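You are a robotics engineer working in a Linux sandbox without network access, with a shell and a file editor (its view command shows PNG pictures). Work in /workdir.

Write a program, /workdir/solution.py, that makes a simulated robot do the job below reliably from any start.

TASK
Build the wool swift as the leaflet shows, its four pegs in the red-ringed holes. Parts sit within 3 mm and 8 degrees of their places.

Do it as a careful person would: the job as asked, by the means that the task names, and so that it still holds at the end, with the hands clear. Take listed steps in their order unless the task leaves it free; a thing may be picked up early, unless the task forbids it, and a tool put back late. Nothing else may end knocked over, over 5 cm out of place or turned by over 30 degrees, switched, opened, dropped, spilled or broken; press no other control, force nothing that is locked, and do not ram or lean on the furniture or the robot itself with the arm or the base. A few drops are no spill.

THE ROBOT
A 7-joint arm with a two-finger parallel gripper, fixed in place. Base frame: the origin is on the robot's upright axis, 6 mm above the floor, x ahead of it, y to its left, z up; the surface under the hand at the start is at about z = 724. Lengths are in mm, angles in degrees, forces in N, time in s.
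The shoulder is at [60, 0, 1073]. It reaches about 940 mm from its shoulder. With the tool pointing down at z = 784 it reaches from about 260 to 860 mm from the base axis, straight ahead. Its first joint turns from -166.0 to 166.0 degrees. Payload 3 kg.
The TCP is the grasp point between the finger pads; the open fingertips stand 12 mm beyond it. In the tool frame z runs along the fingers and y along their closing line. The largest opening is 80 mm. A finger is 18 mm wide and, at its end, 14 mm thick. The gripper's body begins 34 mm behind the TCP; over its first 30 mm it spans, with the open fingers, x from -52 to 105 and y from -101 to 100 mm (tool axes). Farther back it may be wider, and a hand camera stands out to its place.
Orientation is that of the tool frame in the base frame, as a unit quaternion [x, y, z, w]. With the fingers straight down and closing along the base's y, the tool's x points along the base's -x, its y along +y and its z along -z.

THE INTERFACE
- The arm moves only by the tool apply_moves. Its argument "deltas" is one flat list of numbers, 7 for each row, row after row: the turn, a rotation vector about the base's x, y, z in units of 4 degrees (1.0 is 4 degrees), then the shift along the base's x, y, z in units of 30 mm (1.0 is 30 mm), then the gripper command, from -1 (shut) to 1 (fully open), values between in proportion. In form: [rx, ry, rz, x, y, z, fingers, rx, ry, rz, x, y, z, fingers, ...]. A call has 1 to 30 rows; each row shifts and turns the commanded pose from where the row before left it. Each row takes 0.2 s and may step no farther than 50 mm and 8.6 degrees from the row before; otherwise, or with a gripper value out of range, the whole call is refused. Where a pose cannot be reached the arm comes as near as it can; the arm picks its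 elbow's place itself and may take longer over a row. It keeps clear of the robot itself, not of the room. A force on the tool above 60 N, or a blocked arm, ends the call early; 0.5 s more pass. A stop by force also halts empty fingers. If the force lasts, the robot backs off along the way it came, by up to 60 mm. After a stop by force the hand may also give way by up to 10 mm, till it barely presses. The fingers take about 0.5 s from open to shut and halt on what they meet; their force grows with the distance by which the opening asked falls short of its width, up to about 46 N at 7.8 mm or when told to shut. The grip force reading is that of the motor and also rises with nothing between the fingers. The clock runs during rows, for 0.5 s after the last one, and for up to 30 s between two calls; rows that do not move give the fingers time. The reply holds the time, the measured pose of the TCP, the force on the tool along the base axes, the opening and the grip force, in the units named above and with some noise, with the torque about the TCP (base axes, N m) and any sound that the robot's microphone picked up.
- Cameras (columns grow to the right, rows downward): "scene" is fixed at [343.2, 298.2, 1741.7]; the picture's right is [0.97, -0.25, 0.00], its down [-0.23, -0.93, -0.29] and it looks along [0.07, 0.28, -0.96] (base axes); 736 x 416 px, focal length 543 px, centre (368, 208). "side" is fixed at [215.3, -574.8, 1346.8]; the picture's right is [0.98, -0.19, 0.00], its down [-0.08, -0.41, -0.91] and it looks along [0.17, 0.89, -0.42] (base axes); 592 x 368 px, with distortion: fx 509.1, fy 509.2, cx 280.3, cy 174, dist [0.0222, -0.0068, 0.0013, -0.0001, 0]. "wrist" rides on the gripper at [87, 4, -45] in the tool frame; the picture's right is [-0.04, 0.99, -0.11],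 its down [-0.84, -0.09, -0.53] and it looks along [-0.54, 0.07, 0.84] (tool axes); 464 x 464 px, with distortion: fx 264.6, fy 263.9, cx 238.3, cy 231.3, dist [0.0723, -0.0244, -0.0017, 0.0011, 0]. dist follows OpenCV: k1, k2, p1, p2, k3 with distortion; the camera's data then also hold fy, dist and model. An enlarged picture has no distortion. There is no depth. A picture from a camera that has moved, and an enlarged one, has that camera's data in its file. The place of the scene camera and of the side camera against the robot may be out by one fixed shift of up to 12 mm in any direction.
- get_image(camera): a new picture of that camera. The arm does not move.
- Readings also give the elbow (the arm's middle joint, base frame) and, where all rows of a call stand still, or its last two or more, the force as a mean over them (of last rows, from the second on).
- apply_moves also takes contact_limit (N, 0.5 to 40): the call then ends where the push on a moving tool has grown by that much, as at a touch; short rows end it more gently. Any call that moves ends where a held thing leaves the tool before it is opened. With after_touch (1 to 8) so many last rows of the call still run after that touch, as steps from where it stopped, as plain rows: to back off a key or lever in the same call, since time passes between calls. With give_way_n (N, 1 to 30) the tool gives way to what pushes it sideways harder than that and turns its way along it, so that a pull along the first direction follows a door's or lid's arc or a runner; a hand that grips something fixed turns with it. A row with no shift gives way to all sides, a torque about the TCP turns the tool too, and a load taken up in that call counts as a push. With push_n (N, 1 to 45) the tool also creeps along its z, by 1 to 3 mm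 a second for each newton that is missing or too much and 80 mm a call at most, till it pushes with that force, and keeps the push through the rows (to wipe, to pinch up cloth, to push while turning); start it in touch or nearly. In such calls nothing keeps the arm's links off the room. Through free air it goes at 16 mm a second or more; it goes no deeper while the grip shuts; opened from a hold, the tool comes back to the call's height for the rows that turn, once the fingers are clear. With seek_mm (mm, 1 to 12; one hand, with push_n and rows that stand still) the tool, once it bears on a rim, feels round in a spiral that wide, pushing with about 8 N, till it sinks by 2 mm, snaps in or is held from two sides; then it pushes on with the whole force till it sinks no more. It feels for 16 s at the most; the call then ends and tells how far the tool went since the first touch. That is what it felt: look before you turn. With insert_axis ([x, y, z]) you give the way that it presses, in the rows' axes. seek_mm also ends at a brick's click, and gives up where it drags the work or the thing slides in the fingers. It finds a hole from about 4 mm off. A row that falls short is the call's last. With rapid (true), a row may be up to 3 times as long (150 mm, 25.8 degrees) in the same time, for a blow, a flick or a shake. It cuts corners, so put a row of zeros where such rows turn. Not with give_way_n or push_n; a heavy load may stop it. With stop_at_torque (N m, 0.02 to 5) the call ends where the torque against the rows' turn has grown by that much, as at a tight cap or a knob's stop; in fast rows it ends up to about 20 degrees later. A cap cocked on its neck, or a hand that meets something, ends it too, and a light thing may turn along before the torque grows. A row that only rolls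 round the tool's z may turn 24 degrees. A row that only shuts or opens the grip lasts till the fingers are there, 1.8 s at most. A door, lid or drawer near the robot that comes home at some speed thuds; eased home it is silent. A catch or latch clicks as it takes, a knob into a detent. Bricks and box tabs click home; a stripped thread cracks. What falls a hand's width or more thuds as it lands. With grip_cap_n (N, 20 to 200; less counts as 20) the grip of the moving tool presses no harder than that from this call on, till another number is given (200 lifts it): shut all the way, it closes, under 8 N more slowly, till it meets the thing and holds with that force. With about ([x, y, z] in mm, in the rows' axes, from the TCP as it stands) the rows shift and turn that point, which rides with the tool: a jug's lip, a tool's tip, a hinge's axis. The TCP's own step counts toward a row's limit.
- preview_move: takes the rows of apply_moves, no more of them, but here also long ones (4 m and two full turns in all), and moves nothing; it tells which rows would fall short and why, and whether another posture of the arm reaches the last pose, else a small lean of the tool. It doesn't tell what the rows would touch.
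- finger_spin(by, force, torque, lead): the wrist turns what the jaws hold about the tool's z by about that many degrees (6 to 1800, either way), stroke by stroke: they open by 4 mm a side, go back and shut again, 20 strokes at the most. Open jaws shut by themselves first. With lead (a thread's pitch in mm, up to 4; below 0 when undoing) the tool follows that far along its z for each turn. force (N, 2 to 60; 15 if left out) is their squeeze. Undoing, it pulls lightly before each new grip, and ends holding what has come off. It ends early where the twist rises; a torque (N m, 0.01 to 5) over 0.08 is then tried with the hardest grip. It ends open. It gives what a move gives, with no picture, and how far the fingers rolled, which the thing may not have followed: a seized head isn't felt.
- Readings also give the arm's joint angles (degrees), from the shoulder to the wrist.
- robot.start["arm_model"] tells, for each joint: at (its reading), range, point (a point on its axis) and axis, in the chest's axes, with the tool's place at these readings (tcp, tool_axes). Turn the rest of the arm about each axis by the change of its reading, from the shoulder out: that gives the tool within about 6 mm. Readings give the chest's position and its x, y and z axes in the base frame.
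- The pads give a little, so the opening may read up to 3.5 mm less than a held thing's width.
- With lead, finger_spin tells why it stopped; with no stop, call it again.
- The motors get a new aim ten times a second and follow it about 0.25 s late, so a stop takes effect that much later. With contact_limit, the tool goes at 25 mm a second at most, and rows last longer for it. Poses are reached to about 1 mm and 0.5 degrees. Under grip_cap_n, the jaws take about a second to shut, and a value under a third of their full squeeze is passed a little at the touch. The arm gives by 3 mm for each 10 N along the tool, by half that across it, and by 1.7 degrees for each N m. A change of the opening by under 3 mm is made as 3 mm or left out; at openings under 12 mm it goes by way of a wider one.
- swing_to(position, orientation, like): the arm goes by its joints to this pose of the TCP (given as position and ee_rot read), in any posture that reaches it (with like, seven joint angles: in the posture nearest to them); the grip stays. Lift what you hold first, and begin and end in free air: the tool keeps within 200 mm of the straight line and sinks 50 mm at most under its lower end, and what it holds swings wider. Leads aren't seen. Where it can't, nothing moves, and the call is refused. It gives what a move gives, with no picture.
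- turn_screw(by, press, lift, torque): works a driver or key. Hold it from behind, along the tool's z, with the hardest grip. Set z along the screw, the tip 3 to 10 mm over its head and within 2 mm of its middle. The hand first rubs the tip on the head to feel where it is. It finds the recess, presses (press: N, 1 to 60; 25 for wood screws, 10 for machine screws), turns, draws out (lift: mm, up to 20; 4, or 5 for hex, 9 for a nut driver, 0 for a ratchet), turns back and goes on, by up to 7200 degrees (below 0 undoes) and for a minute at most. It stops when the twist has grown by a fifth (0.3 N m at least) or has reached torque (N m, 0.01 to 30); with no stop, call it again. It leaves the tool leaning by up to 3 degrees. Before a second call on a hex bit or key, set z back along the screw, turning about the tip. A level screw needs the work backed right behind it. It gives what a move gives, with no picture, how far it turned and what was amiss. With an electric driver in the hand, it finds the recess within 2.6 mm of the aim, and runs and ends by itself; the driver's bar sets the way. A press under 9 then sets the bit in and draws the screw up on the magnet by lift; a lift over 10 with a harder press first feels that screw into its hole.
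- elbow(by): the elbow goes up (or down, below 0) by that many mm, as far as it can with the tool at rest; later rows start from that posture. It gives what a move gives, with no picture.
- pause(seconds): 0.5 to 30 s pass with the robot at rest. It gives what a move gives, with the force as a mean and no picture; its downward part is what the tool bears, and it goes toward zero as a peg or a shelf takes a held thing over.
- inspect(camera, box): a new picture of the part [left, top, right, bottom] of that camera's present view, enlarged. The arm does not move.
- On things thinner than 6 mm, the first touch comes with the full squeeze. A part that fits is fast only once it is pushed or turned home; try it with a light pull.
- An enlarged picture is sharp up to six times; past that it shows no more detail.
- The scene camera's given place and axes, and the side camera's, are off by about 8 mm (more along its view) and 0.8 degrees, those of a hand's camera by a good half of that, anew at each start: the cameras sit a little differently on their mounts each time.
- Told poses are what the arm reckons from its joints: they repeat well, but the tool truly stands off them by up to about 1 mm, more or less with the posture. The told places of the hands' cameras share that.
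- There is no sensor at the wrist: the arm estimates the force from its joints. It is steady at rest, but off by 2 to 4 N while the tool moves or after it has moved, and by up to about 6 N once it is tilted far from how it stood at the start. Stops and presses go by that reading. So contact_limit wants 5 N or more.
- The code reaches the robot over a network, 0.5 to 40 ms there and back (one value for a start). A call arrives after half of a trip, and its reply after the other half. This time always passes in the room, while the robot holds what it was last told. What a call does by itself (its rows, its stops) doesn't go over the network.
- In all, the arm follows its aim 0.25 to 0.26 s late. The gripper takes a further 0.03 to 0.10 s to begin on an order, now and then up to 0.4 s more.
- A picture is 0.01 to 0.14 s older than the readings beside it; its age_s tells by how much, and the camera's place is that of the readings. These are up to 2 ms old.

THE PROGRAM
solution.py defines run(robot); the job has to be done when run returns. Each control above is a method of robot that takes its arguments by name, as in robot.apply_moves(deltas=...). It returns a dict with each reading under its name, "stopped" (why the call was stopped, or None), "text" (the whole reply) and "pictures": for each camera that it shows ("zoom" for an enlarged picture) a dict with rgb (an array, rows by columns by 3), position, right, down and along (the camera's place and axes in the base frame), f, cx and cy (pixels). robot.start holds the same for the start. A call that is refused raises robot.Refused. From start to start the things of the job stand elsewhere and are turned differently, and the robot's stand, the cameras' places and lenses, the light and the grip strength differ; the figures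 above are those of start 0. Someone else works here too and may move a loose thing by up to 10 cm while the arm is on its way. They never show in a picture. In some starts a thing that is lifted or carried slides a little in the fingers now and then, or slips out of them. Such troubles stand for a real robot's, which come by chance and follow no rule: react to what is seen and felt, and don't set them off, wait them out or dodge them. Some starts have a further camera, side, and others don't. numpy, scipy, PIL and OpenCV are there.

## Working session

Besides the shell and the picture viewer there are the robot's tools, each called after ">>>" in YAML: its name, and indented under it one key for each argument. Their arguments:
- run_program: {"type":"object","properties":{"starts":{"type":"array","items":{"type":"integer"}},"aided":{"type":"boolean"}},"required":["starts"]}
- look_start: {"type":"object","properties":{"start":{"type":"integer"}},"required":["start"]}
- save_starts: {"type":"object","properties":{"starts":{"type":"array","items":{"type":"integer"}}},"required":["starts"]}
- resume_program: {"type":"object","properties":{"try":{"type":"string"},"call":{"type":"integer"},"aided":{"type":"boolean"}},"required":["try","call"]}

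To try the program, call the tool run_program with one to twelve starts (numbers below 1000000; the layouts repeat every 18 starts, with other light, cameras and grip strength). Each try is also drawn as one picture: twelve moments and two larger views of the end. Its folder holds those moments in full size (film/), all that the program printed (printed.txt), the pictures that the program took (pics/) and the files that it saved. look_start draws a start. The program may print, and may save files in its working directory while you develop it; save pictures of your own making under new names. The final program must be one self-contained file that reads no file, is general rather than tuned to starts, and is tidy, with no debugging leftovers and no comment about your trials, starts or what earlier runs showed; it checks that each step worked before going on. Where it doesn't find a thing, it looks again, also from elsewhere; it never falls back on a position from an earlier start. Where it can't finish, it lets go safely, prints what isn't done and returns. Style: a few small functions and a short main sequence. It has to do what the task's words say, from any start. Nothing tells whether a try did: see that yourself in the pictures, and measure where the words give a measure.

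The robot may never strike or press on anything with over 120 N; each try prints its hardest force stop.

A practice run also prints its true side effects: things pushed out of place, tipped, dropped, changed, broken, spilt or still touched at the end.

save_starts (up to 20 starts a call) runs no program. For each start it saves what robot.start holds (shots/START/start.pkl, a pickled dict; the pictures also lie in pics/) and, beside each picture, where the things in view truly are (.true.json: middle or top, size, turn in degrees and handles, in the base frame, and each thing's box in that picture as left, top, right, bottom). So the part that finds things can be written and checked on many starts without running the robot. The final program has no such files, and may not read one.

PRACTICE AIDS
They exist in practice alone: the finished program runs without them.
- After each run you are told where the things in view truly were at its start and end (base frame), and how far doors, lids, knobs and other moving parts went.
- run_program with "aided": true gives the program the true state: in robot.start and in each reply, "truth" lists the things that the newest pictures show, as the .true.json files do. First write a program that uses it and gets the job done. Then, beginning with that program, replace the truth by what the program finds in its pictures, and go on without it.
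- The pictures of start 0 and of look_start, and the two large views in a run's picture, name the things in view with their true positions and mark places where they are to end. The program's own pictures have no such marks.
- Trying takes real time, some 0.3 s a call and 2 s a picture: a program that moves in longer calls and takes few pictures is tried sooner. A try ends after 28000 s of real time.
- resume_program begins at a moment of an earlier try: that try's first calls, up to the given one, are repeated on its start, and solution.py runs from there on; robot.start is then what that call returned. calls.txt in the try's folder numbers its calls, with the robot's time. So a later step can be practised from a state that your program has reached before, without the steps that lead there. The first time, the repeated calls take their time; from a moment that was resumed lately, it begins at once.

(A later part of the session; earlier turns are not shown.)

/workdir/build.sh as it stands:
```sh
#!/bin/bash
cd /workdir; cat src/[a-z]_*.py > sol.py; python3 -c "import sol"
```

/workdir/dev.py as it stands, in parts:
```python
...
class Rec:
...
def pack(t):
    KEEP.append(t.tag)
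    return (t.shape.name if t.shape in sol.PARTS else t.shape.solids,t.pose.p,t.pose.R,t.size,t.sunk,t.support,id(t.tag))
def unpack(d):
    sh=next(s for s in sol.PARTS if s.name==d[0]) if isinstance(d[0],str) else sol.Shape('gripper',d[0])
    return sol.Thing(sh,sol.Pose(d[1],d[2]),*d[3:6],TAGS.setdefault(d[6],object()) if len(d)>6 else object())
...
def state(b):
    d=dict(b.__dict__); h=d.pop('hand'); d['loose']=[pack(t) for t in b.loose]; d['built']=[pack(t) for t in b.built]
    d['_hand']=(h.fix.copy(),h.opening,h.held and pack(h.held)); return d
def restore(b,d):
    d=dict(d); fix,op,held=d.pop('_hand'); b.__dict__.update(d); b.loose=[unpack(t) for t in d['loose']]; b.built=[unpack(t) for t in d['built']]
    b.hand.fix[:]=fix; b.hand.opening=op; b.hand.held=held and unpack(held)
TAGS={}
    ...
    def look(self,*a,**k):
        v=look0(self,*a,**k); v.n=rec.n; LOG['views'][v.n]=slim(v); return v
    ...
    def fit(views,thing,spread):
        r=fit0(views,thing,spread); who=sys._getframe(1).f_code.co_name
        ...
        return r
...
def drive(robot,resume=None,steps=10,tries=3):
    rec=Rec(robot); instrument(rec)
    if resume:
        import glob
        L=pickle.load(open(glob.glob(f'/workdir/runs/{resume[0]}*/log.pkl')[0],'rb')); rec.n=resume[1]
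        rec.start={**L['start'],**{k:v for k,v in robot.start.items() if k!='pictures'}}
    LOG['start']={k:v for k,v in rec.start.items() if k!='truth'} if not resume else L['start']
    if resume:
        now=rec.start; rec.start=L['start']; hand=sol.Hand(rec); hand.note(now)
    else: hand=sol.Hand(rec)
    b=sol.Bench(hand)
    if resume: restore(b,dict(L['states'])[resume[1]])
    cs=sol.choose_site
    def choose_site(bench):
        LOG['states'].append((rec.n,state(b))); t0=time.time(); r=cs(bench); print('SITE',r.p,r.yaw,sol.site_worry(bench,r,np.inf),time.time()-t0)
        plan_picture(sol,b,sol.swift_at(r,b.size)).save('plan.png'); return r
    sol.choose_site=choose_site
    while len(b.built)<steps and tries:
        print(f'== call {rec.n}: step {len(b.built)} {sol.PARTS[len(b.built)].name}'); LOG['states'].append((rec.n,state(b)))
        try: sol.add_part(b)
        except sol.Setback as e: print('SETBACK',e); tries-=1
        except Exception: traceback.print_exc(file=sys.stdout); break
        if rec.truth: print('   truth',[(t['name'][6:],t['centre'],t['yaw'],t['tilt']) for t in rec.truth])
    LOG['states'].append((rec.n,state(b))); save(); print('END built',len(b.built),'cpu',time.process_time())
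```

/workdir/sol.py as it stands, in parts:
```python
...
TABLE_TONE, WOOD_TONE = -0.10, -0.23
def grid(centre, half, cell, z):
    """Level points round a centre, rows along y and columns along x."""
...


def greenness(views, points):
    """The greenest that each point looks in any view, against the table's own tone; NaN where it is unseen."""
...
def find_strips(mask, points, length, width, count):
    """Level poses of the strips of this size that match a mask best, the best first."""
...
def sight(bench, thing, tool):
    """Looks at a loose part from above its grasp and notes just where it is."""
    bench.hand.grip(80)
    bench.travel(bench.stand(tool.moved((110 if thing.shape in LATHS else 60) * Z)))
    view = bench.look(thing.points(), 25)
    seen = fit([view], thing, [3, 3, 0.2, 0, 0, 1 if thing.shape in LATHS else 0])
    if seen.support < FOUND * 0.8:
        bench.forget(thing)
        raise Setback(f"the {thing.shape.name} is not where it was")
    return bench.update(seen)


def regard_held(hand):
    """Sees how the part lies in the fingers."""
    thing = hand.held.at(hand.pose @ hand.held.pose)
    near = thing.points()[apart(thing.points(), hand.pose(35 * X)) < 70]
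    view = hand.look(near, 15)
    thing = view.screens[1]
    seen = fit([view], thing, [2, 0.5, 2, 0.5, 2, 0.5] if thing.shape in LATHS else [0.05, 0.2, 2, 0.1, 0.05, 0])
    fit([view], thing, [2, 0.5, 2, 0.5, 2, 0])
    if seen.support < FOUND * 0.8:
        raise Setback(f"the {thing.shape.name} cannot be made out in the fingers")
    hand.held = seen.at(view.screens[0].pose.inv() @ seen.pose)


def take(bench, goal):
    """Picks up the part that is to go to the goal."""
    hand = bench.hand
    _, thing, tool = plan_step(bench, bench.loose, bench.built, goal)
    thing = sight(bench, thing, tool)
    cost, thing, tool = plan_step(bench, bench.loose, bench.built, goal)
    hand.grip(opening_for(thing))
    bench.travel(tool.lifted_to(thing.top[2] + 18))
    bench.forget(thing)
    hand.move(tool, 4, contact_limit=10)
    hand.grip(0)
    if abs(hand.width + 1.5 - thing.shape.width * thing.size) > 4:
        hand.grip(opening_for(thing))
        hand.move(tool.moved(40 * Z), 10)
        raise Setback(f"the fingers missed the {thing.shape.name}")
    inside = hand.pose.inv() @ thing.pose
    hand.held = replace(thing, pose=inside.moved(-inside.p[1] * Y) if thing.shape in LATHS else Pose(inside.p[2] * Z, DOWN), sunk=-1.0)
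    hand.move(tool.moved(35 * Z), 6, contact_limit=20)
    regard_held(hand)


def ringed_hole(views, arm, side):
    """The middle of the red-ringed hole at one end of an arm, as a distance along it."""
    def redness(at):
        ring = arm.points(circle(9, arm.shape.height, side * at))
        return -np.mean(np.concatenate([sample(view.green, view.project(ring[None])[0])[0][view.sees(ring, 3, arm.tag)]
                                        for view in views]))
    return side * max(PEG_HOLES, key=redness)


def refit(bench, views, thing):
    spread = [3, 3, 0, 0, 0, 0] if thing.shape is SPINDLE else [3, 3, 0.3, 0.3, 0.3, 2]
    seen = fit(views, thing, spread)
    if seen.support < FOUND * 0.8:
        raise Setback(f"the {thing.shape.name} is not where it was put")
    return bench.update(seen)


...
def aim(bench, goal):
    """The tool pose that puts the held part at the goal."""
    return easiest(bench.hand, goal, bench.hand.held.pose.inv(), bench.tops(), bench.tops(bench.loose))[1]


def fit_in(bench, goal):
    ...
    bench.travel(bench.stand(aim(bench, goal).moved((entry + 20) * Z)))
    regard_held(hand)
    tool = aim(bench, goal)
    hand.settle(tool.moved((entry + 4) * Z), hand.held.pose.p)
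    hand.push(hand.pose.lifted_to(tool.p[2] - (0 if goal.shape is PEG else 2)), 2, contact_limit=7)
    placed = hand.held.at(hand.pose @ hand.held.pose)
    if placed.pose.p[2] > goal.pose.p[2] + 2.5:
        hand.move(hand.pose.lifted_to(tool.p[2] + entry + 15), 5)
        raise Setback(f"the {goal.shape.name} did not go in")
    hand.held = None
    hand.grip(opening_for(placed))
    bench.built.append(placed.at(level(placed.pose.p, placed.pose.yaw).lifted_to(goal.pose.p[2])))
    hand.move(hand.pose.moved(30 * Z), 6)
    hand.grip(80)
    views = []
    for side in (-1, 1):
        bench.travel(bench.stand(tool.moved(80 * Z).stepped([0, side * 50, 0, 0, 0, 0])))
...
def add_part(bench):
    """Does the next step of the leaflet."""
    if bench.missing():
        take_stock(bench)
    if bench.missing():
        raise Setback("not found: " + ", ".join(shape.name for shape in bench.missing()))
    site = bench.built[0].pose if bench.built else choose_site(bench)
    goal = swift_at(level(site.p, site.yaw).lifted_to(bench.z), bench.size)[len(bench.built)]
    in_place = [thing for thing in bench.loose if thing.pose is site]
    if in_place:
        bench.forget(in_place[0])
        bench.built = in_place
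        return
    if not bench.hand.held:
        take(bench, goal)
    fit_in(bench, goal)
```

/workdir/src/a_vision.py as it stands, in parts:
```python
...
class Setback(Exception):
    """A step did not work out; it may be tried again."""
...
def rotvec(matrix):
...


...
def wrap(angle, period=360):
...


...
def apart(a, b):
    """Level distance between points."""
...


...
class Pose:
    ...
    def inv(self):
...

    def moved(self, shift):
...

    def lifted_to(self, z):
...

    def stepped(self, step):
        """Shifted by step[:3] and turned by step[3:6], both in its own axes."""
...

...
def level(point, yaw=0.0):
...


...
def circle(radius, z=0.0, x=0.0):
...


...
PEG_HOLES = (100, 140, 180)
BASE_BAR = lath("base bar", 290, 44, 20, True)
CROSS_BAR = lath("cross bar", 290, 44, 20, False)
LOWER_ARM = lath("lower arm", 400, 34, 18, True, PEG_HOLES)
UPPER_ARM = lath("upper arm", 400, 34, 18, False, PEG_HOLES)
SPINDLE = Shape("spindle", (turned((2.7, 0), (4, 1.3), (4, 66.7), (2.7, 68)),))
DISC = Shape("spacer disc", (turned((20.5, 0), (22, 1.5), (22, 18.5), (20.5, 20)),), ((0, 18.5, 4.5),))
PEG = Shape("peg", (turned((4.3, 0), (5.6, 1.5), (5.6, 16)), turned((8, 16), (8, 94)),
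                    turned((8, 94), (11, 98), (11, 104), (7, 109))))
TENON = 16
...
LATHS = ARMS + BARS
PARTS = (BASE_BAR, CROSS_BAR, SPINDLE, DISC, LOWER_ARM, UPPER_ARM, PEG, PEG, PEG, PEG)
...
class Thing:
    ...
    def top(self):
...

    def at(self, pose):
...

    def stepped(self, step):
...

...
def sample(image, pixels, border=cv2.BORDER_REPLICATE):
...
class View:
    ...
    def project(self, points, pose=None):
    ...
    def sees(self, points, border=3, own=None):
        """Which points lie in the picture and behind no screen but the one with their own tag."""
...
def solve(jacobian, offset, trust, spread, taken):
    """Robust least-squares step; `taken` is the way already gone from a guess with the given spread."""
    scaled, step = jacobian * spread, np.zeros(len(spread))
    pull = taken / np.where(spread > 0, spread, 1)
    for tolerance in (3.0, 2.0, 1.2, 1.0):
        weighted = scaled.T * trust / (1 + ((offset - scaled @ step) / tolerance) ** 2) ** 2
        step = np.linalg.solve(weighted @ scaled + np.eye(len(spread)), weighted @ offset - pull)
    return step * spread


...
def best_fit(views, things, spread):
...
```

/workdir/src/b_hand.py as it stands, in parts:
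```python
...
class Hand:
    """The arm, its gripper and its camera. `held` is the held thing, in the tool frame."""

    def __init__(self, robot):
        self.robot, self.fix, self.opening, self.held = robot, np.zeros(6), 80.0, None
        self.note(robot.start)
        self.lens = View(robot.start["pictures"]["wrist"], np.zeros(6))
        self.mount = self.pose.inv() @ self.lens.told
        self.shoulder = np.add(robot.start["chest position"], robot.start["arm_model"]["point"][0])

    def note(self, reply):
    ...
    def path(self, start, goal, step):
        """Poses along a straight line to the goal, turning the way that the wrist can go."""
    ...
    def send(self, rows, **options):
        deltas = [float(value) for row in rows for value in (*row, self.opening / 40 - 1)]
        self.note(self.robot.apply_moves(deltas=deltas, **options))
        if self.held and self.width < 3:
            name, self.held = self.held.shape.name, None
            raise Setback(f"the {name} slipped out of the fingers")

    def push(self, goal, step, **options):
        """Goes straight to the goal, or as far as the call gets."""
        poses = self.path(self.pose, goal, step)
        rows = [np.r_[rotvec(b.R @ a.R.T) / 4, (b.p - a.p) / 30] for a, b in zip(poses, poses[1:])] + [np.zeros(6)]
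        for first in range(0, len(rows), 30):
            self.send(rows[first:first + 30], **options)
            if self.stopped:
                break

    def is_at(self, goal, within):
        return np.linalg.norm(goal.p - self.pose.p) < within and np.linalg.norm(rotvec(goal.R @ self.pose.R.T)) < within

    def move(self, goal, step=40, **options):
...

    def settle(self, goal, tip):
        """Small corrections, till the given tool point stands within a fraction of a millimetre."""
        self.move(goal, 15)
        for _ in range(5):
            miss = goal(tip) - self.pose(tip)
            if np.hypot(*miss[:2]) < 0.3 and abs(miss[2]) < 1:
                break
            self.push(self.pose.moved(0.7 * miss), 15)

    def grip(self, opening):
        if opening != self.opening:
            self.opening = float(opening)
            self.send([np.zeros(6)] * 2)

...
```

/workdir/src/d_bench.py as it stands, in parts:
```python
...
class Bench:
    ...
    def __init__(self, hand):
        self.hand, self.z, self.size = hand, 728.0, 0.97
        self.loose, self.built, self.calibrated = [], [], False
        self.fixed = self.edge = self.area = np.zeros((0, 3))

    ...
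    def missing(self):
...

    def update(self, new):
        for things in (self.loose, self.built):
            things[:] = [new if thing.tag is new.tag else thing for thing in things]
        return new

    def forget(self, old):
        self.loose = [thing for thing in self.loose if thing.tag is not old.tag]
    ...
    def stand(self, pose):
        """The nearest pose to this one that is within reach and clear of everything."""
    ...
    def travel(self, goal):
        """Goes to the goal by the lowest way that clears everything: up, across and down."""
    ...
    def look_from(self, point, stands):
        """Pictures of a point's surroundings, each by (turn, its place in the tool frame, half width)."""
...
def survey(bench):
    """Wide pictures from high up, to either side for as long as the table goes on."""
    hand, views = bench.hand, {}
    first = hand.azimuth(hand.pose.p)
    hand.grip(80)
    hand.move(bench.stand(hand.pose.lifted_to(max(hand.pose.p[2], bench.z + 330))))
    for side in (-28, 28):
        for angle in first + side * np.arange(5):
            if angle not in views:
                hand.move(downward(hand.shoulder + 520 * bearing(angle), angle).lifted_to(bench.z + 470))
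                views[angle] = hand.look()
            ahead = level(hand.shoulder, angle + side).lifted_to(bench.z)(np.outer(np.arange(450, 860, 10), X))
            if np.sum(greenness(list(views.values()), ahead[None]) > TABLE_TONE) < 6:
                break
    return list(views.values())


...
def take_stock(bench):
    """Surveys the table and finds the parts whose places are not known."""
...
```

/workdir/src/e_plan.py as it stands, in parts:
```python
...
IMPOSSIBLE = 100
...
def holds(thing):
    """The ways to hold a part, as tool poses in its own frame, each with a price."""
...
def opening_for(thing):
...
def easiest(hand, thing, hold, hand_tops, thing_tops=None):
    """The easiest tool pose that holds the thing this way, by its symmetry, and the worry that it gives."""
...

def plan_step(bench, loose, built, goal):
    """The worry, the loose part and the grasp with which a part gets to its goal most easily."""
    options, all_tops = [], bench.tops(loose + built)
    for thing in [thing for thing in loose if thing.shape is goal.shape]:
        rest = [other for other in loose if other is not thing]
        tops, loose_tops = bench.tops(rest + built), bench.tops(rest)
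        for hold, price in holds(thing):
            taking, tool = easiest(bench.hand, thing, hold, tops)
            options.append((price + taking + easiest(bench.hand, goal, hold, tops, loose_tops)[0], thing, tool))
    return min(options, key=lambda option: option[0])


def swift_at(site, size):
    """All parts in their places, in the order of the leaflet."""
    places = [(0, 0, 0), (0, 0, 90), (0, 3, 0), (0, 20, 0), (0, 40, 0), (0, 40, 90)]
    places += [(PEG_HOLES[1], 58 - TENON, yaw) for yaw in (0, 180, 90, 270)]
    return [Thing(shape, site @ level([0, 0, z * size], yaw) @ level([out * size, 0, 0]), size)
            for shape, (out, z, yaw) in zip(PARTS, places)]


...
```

View /tmp/p.png

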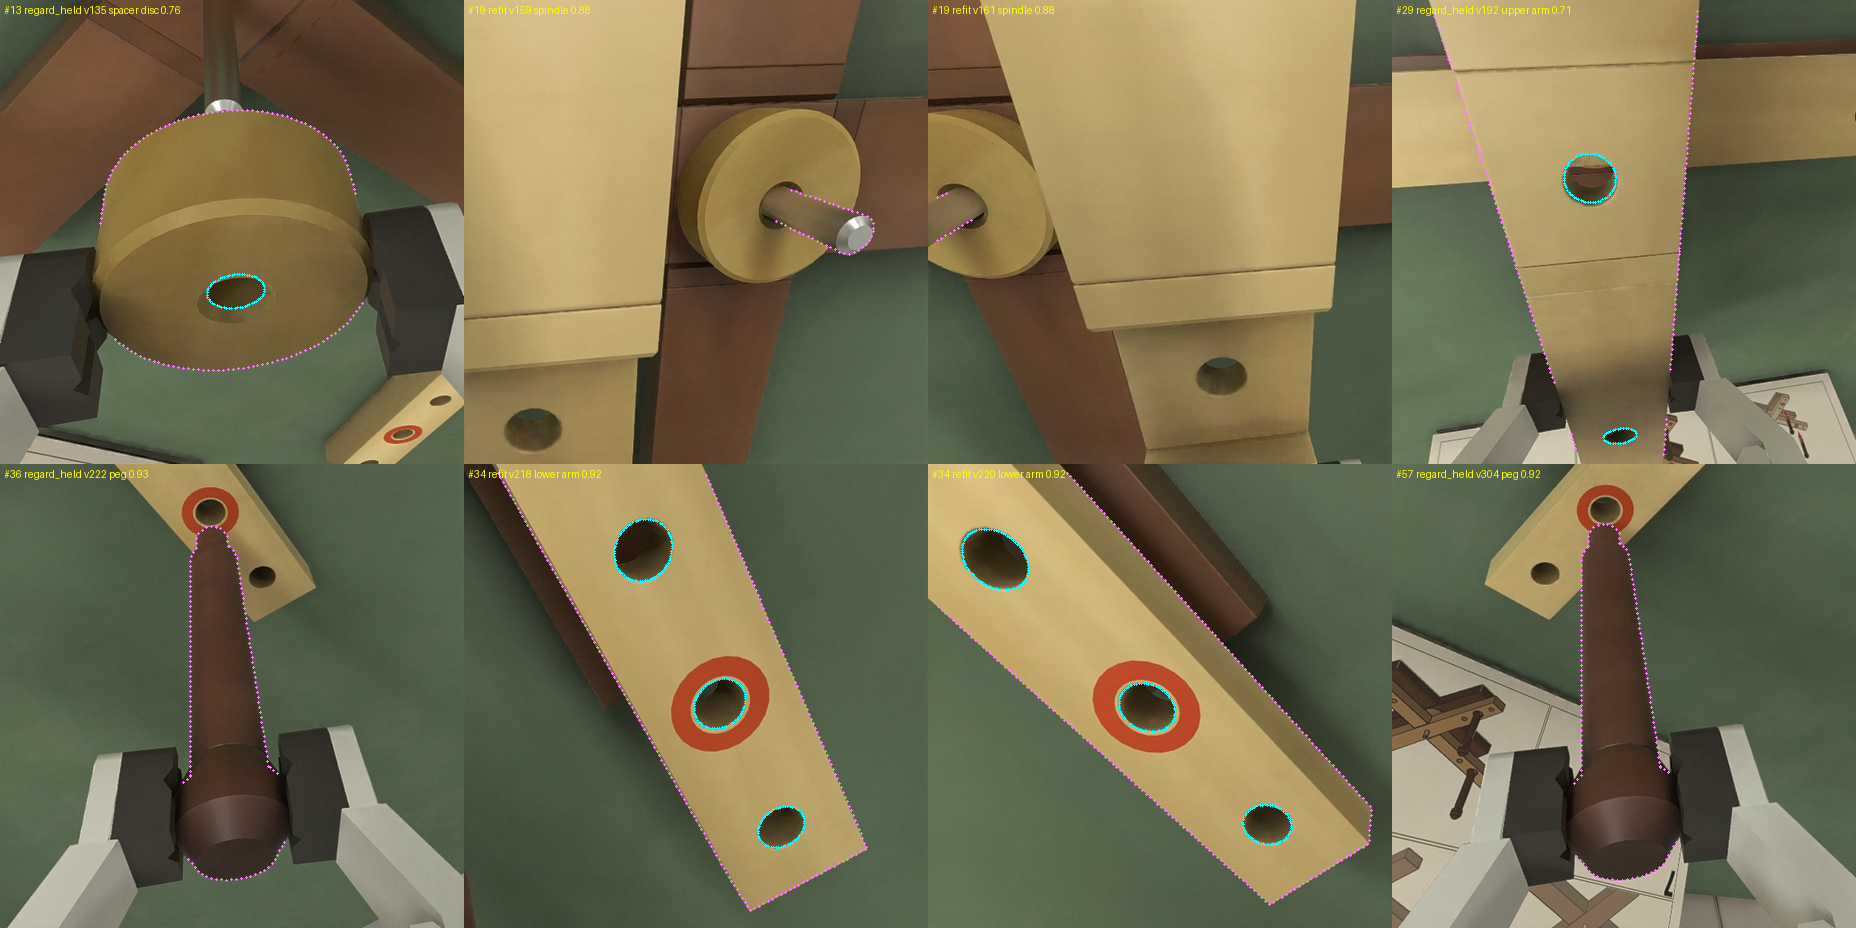

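```bash
cd /workdir && python3 - <<'EOF'
p='src/a_vision.py'; s=open(p).read()
s=s.replace("weighted = scaled.T * trust / (1","weighted = 0.15 * scaled.T * trust / (1")
open(p,'w').write(s)

p='src/b_hand.py'; s=open(p).read()
a=s.index("    def settle("); b=s.index("    def grip(")
s=s[:a]+s[b:]
s=s.replace('''        self.note(robot.start)
''','''        self.note(robot.start)
        self.aim = self.pose
''')
s=s.replace('''        poses = self.path(self.pose, goal, step)
        rows =''','''        poses = self.path(self.aim, goal, step)
        rows =''')
s=s.replace('''        for first in range(0, len(rows), 30):
            self.send(rows[first:first + 30], **options)
            if self.stopped:
                break
''','''        for first in range(0, len(rows), 30):
            self.send(rows[first:first + 30], **options)
            if self.stopped:
                return
        if self.is_at(goal, 3):
            miss = goal.inv() @ self.pose
            self.aim = goal.stepped(0.35 * np.r_[miss.p, rotvec(miss.R)])
''')
s=s.replace('''        self.note(self.robot.apply_moves(deltas=deltas, **options))
''','''        self.note(self.robot.apply_moves(deltas=deltas, **options))
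        if np.any(rows) or self.stopped:
            self.aim = self.pose
''')
s=s.replace("`held` is the held thing, in the tool frame.","`held` is the held thing, in the tool frame; `aim` the commanded pose.")
open(p,'w').write(s)

p='src/d_bench.py'; s=open(p).read()
s=s.replace('''    hand.grip(80)
    hand.move(bench.stand(hand.pose.lifted_to(max(hand.pose.p[2], bench.z + 330))))
''','''    hand.move(bench.stand(hand.pose.lifted_to(max(hand.pose.p[2], bench.z + 330))))
    hand.grip(80)
''')
s=s.replace("views[angle] = hand.look()","views[angle] = hand.look(screens=bench.built)")
s=s.replace('''    def update(self, new):
        for things in (self.loose, self.built):
            things[:] = [new if thing.tag is new.tag else thing for thing in things]
        return new

''','''    def follow(self, old, new):
        """A built part was seen elsewhere; the others have moved with it."""
        change = level(new.pose.p, new.pose.yaw).lifted_to(0) @ level(old.pose.p, old.pose.yaw).lifted_to(0).inv()
        self.built = [thing.at(change @ thing.pose) for thing in self.built]

''')
open(p,'w').write(s)
EOF
cat > src/f_work.py <<'EOF'


# ---------------------------------------------------------------- taking parts

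SEEN = 0.45


def sight(bench, thing, tool):
    """Looks at a loose part from above its grasp and notes just where it is."""
    bench.travel(bench.stand(tool.moved((110 if thing.shape in LATHS else 60) * Z)))
    bench.hand.grip(80)
    view = bench.look(thing.points(), 25)
    seen = fit([view], thing, [3, 3, 0.2, 0, 0, 1 if thing.shape in LATHS else 0])
    bench.forget(thing)
    if seen.support < SEEN:
        raise Setback(f"the {thing.shape.name} is not where it was")
    bench.loose.append(seen)
    return seen


def regard_held(hand):
    """Sees how the part lies in the fingers: about as it did, unless it has clearly slid."""
    points = hand.pose(hand.held.points())
    view = hand.look(points[apart(points, hand.pose(35 * X)) < 70])
    fingers, thing = view.screens
    seen = fit([view], thing, [2, 0.5, 1.5, 0.3, 1, 0.3] if thing.shape in LATHS else [1.5, 0.5, 1.5, 0.3, 0.3, 0])
    if seen.support < 0.8:
        slid = fit([view], thing, [6, 0.5, 6, 0.5, 6, 0.5 if thing.shape in LATHS else 0])
        seen = slid if slid.support > seen.support + 0.08 else seen
    if seen.support < SEEN:
        raise Setback(f"the {thing.shape.name} cannot be made out in the fingers")
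    hand.held = seen.at(fingers.pose.inv() @ seen.pose)


def take(bench, goal):
    """Picks up the part that is to go to the goal."""
    hand = bench.hand
    thing = sight(bench, *plan_step(bench, bench.loose, bench.built, goal)[1:])
    cost, tool = plan_grasp(bench, thing, bench.loose, bench.built, goal)
    if cost >= IMPOSSIBLE:
        bench.forget(thing)
        raise Setback(f"there is no room to take and fit the {thing.shape.name}")
    hand.grip(opening_for(thing))
    bench.travel(tool.lifted_to(thing.top[2] + 18))
    bench.forget(thing)
    hand.move(tool, 4, contact_limit=10)
    hand.grip(0)
    if abs(hand.width + 1 - thing.shape.width * thing.size) > 3:
        hand.grip(opening_for(thing))
        hand.move(tool.moved(40 * Z), 10)
        raise Setback(f"the fingers missed the {thing.shape.name}")
    pose = thing.pose if thing.shape in LATHS else level(thing.pose.p, hand.pose.yaw)
    inside = hand.pose.inv() @ pose
    hand.held, bench.home = replace(thing, pose=inside.moved(-inside.p[1] * Y), sunk=-1.0), thing
    hand.move(tool.moved(30 * Z), 6, contact_limit=20)
    regard_held(hand)


# ---------------------------------------------------------------- fitting parts

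ENTRY = {BASE_BAR: 2, CROSS_BAR: 20, SPINDLE: 17, DISC: 51, LOWER_ARM: 31, UPPER_ARM: 31, PEG: TENON}
BEARERS = (None, 0, 1, 2, 2, 4, 4, 4, 5, 5)


def ringed_hole(views, arm, side):
    """The middle of the red-ringed hole at one end of an arm, as a distance along it."""
    def greenness_round(at):
        ring = arm.points(circle(9, arm.shape.height, side * at))
        tones = [sample(view.green, view.project(ring[None])[0])[0][view.sees(ring, 3, arm.tag)] for view in views]
        return np.concatenate([*tones, [0.0]]).mean()
    return side * min(PEG_HOLES, key=greenness_round)


def refit(bench, views, index):
    """Finds a built part again in new pictures."""
    thing = bench.built[index]
    seen = fit(views, thing, [3, 3, 0.3, 0.2, 0.2, 1.5] if thing.shape in LATHS else [3, 3, 0, 0, 0, 0])
    if seen.support < SEEN:
        bench.astray = True
        raise Setback(f"the {thing.shape.name} is not where it was put")
    bench.follow(thing, seen)
    return seen


def seat(bench, views, index):
    """Where the part of this step belongs, by the pictures of the parts that bear it."""
    shape = PARTS[index]
    if shape in (DISC, LOWER_ARM):
        refit(bench, views, 1)
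    bearer = refit(bench, views, BEARERS[index])
    goal = swift_at(bench.built[0].pose, bench.size)[index]
    if shape is PEG:
        side = np.sign(bearer.pose.inv()(goal.pose.p)[0])
        return goal.at(bearer.pose @ level(bench.size * np.array([ringed_hole(views, bearer, side), 0, 18 - TENON])))
    return goal.at(level(bearer.pose.p, goal.pose.yaw).lifted_to(goal.pose.p[2]))


def from_both_sides(bench, tool, point, half):
    views = []
    for side in (-65, 65):
        bench.travel(bench.stand(tool.stepped([-20, side, 0, 0, 0, 0])))
        views.append(bench.look(point, half))
    return views


def tool_for(bench, goal):
    """The tool pose that puts the held part at the goal."""
    return easiest(bench.hand, goal, bench.hand.held.pose.inv(), bench.tops(), bench.tops(bench.loose))[1]


def lower(bench, goal, entry):
    """Lowers the held part straight down to the goal and lets go; `entry` is how far it has to go in."""
    hand = bench.hand
    bench.travel(bench.stand(tool_for(bench, goal).moved((entry + 16) * Z)))
    regard_held(hand)
    tool = tool_for(bench, goal)
    hand.move(tool.moved((entry + 4) * Z), 10)
    hand.push(tool.moved(-(0 if goal.shape is PEG else 1.5) * Z), 2, contact_limit=7)
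    if hand.pose.p[2] > tool.p[2] + 2.5:
        hand.move(hand.pose.lifted_to(tool.p[2] + entry + 16), 5)
        raise Setback(f"the {goal.shape.name} did not go in")
    placed, hand.held = hand.held.at(level(goal.pose.p, (hand.pose @ hand.held.pose).yaw)), None
    hand.grip(opening_for(goal))
    hand.move(hand.pose.moved(40 * Z), 8)
    return placed


def misfit(seen, goal):
    """How far a part is from its place, in mm or in half degrees."""
    turned_by = abs(wrap(seen.pose.yaw - goal.pose.yaw, 180)) if seen.shape in LATHS else 0
    return max(np.linalg.norm(seen.pose.p - goal.pose.p), seen.pose.tilt / 2, turned_by / 2)


def check_part(bench, views, index):
    """Sees whether a built part sits in its place; if not, it counts as loose again, with all that came later."""
    goal = seat(bench, views, index) if index else bench.built[0]
    thing = bench.built[index]
    seen = fit(views, thing, [2, 2, 2, 1.5, 1.5, 1.5 if thing.shape in LATHS else 0])
    if seen.support < SEEN or (index and misfit(seen, goal) > 2.5):
        bench.built = bench.built[:index]
        bench.loose += [seen] if seen.support >= SEEN else []
        raise Setback(f"the {thing.shape.name} does not sit in its place")
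    print("      misfit", round(misfit(seen, goal), 2))
    if not index:
        bench.follow(thing, seen)


def fit_in(bench, goal):
    """Looks at the held part's seat, lowers the part into it, and looks whether it sits right."""
    index, entry = len(bench.built), ENTRY[goal.shape] * bench.size
    if index:
        tool = tool_for(bench, goal).moved((entry + 16) * Z)
        goal = seat(bench, from_both_sides(bench, tool, goal.pose(entry * Z / 2), 55), index)
    bench.built.append(lower(bench, goal, entry))
    bench.hand.grip(80)
    check_part(bench, from_both_sides(bench, bench.hand.pose.moved(40 * Z), (goal.top + goal.pose.p) / 2, 80), index)


def find_swift(bench):
    """Looks for what is built so far from high up, after it was not where it had been."""
    key = bench.built[4 if len(bench.built) > 4 else 0]
    views = bench.look_from(key.top, [(spin, (0, side, 280), 350) for spin, side in ((-40, 90), (40, -90))])
    points = grid(key.pose.p, 400, 4, key.top[2] - 8)
    strips = find_strips(greenness(views, points) < WOOD_TONE, points, key.shape.length * key.size, key.shape.width * key.size + 3, 5)
    guesses = [key.at(level(strip.p, key.pose.yaw + wrap(strip.yaw - key.pose.yaw, 180)).lifted_to(key.pose.p[2]))
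               for strip in strips if apart(strip.p, key.pose.p) < 130]
    seen = best_fit(views, [key, *guesses], [8, 5, 0, 0, 0, 2])
    if seen.support < SEEN:
        raise Setback("what was built is not to be found")
    bench.follow(key, seen)
    bench.astray = False


def add_part(bench):
    """Does the next step of the leaflet."""
    if bench.astray:
        find_swift(bench)
    if bench.missing():
        take_stock(bench)
    if bench.missing():
        raise Setback("not found: " + ", ".join(shape.name for shape in bench.missing()))
    if not bench.built and not bench.hand.held:
        bench.site = choose_site(bench)
        bench.built = [thing for thing in bench.loose if thing.pose is bench.site]
        bench.loose = [thing for thing in bench.loose if thing.pose is not bench.site]
    goal = swift_at(bench.built[0].pose if bench.built else bench.site, bench.size)[len(bench.built)]
    if not bench.hand.held:
        take(bench, goal)
    fit_in(bench, goal)
EOF
python3 - <<'EOF'
p='/workdir/src/d_bench.py'; s=open(p).read()
s=s.replace("        self.loose, self.built, self.calibrated = [], [], False\n","        self.loose, self.built, self.site, self.home = [], [], None, None\n        self.calibrated = self.astray = False\n")
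open(p,'w').write(s)
p='/workdir/src/e_plan.py'; s=open(p).read()
a=s.index("def plan_step("); b=s.index("def swift_at")
s=s[:a]+'''def plan_grasp(bench, thing, loose, built, goal):
    """The worry and the grasp with which a loose part gets to its goal most easily."""
    rest = [other for other in loose if other is not thing]
    options, tops, loose_tops = [], bench.tops(rest + built), bench.tops(rest)
    for hold, price in holds(thing):
        taking, tool = easiest(bench.hand, thing, hold, tops)
        options.append((price + taking + easiest(bench.hand, goal, hold, tops, loose_tops)[0], tool))
    return min(options, key=lambda option: option[0])


def plan_step(bench, loose, built, goal):
    """The worry, the loose part and the grasp that serve this goal best."""
    options = [(*plan_grasp(bench, thing, loose, built, goal), thing) for thing in loose if thing.shape is goal.shape]
    cost, tool, thing = min(options, key=lambda option: option[0])
    return cost, thing, tool


'''+s[b:]
open(p,'w').write(s)
p='/workdir/dev.py'; s=open(p).read()
s=s.replace("d['built']=[pack(t) for t in b.built]","d['built']=[pack(t) for t in b.built]; d['home']=b.home and pack(b.home); d['site']=b.site and (b.site.p,b.site.R)")
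s=s.replace("    b.hand.fix[:]=fix;","    b.home=d.get('home') and unpack(d['home']); b.site=d.get('site') and sol.Pose(*d['site'])\n    b.hand.fix[:]=fix;")
s=s.replace("hand.note(now)","hand.note(now); hand.aim=hand.pose").replace("tries=3","tries=6")
s=s.replace("        if rec.truth: print","        if 0: print")
open(p,'w').write(s)
EOF
./build.sh; cat > solution.py <<'EOF'
import sys; sys.path.insert(0,'/workdir')
from dev import *
def run(robot): drive(robot)
EOF
cat > sm.sh <<'EOF'
#!/bin/bash
# summary of runs: sm.sh 014
for d in /workdir/runs/$1*; do echo "## $(basename $d): $(grep -c . $d/calls.txt) calls; $(grep 'CAL' $d/printed.txt | sed 's/.*sup=/sup=/' | tr '\n' ' ') $(grep SITE $d/printed.txt | cut -c1-70| tr '\n' ' ')"; echo "   misfit: $(grep misfit $d/printed.txt | awk '{printf "%s ",$2}')"; grep -E 'SETBACK|Error|Traceback|END' $d/printed.txt | cut -c1-150 | uniq -c | sed 's/^ */   /'; done
EOF
chmod +x sm.sh
```

```text
(no output)
```

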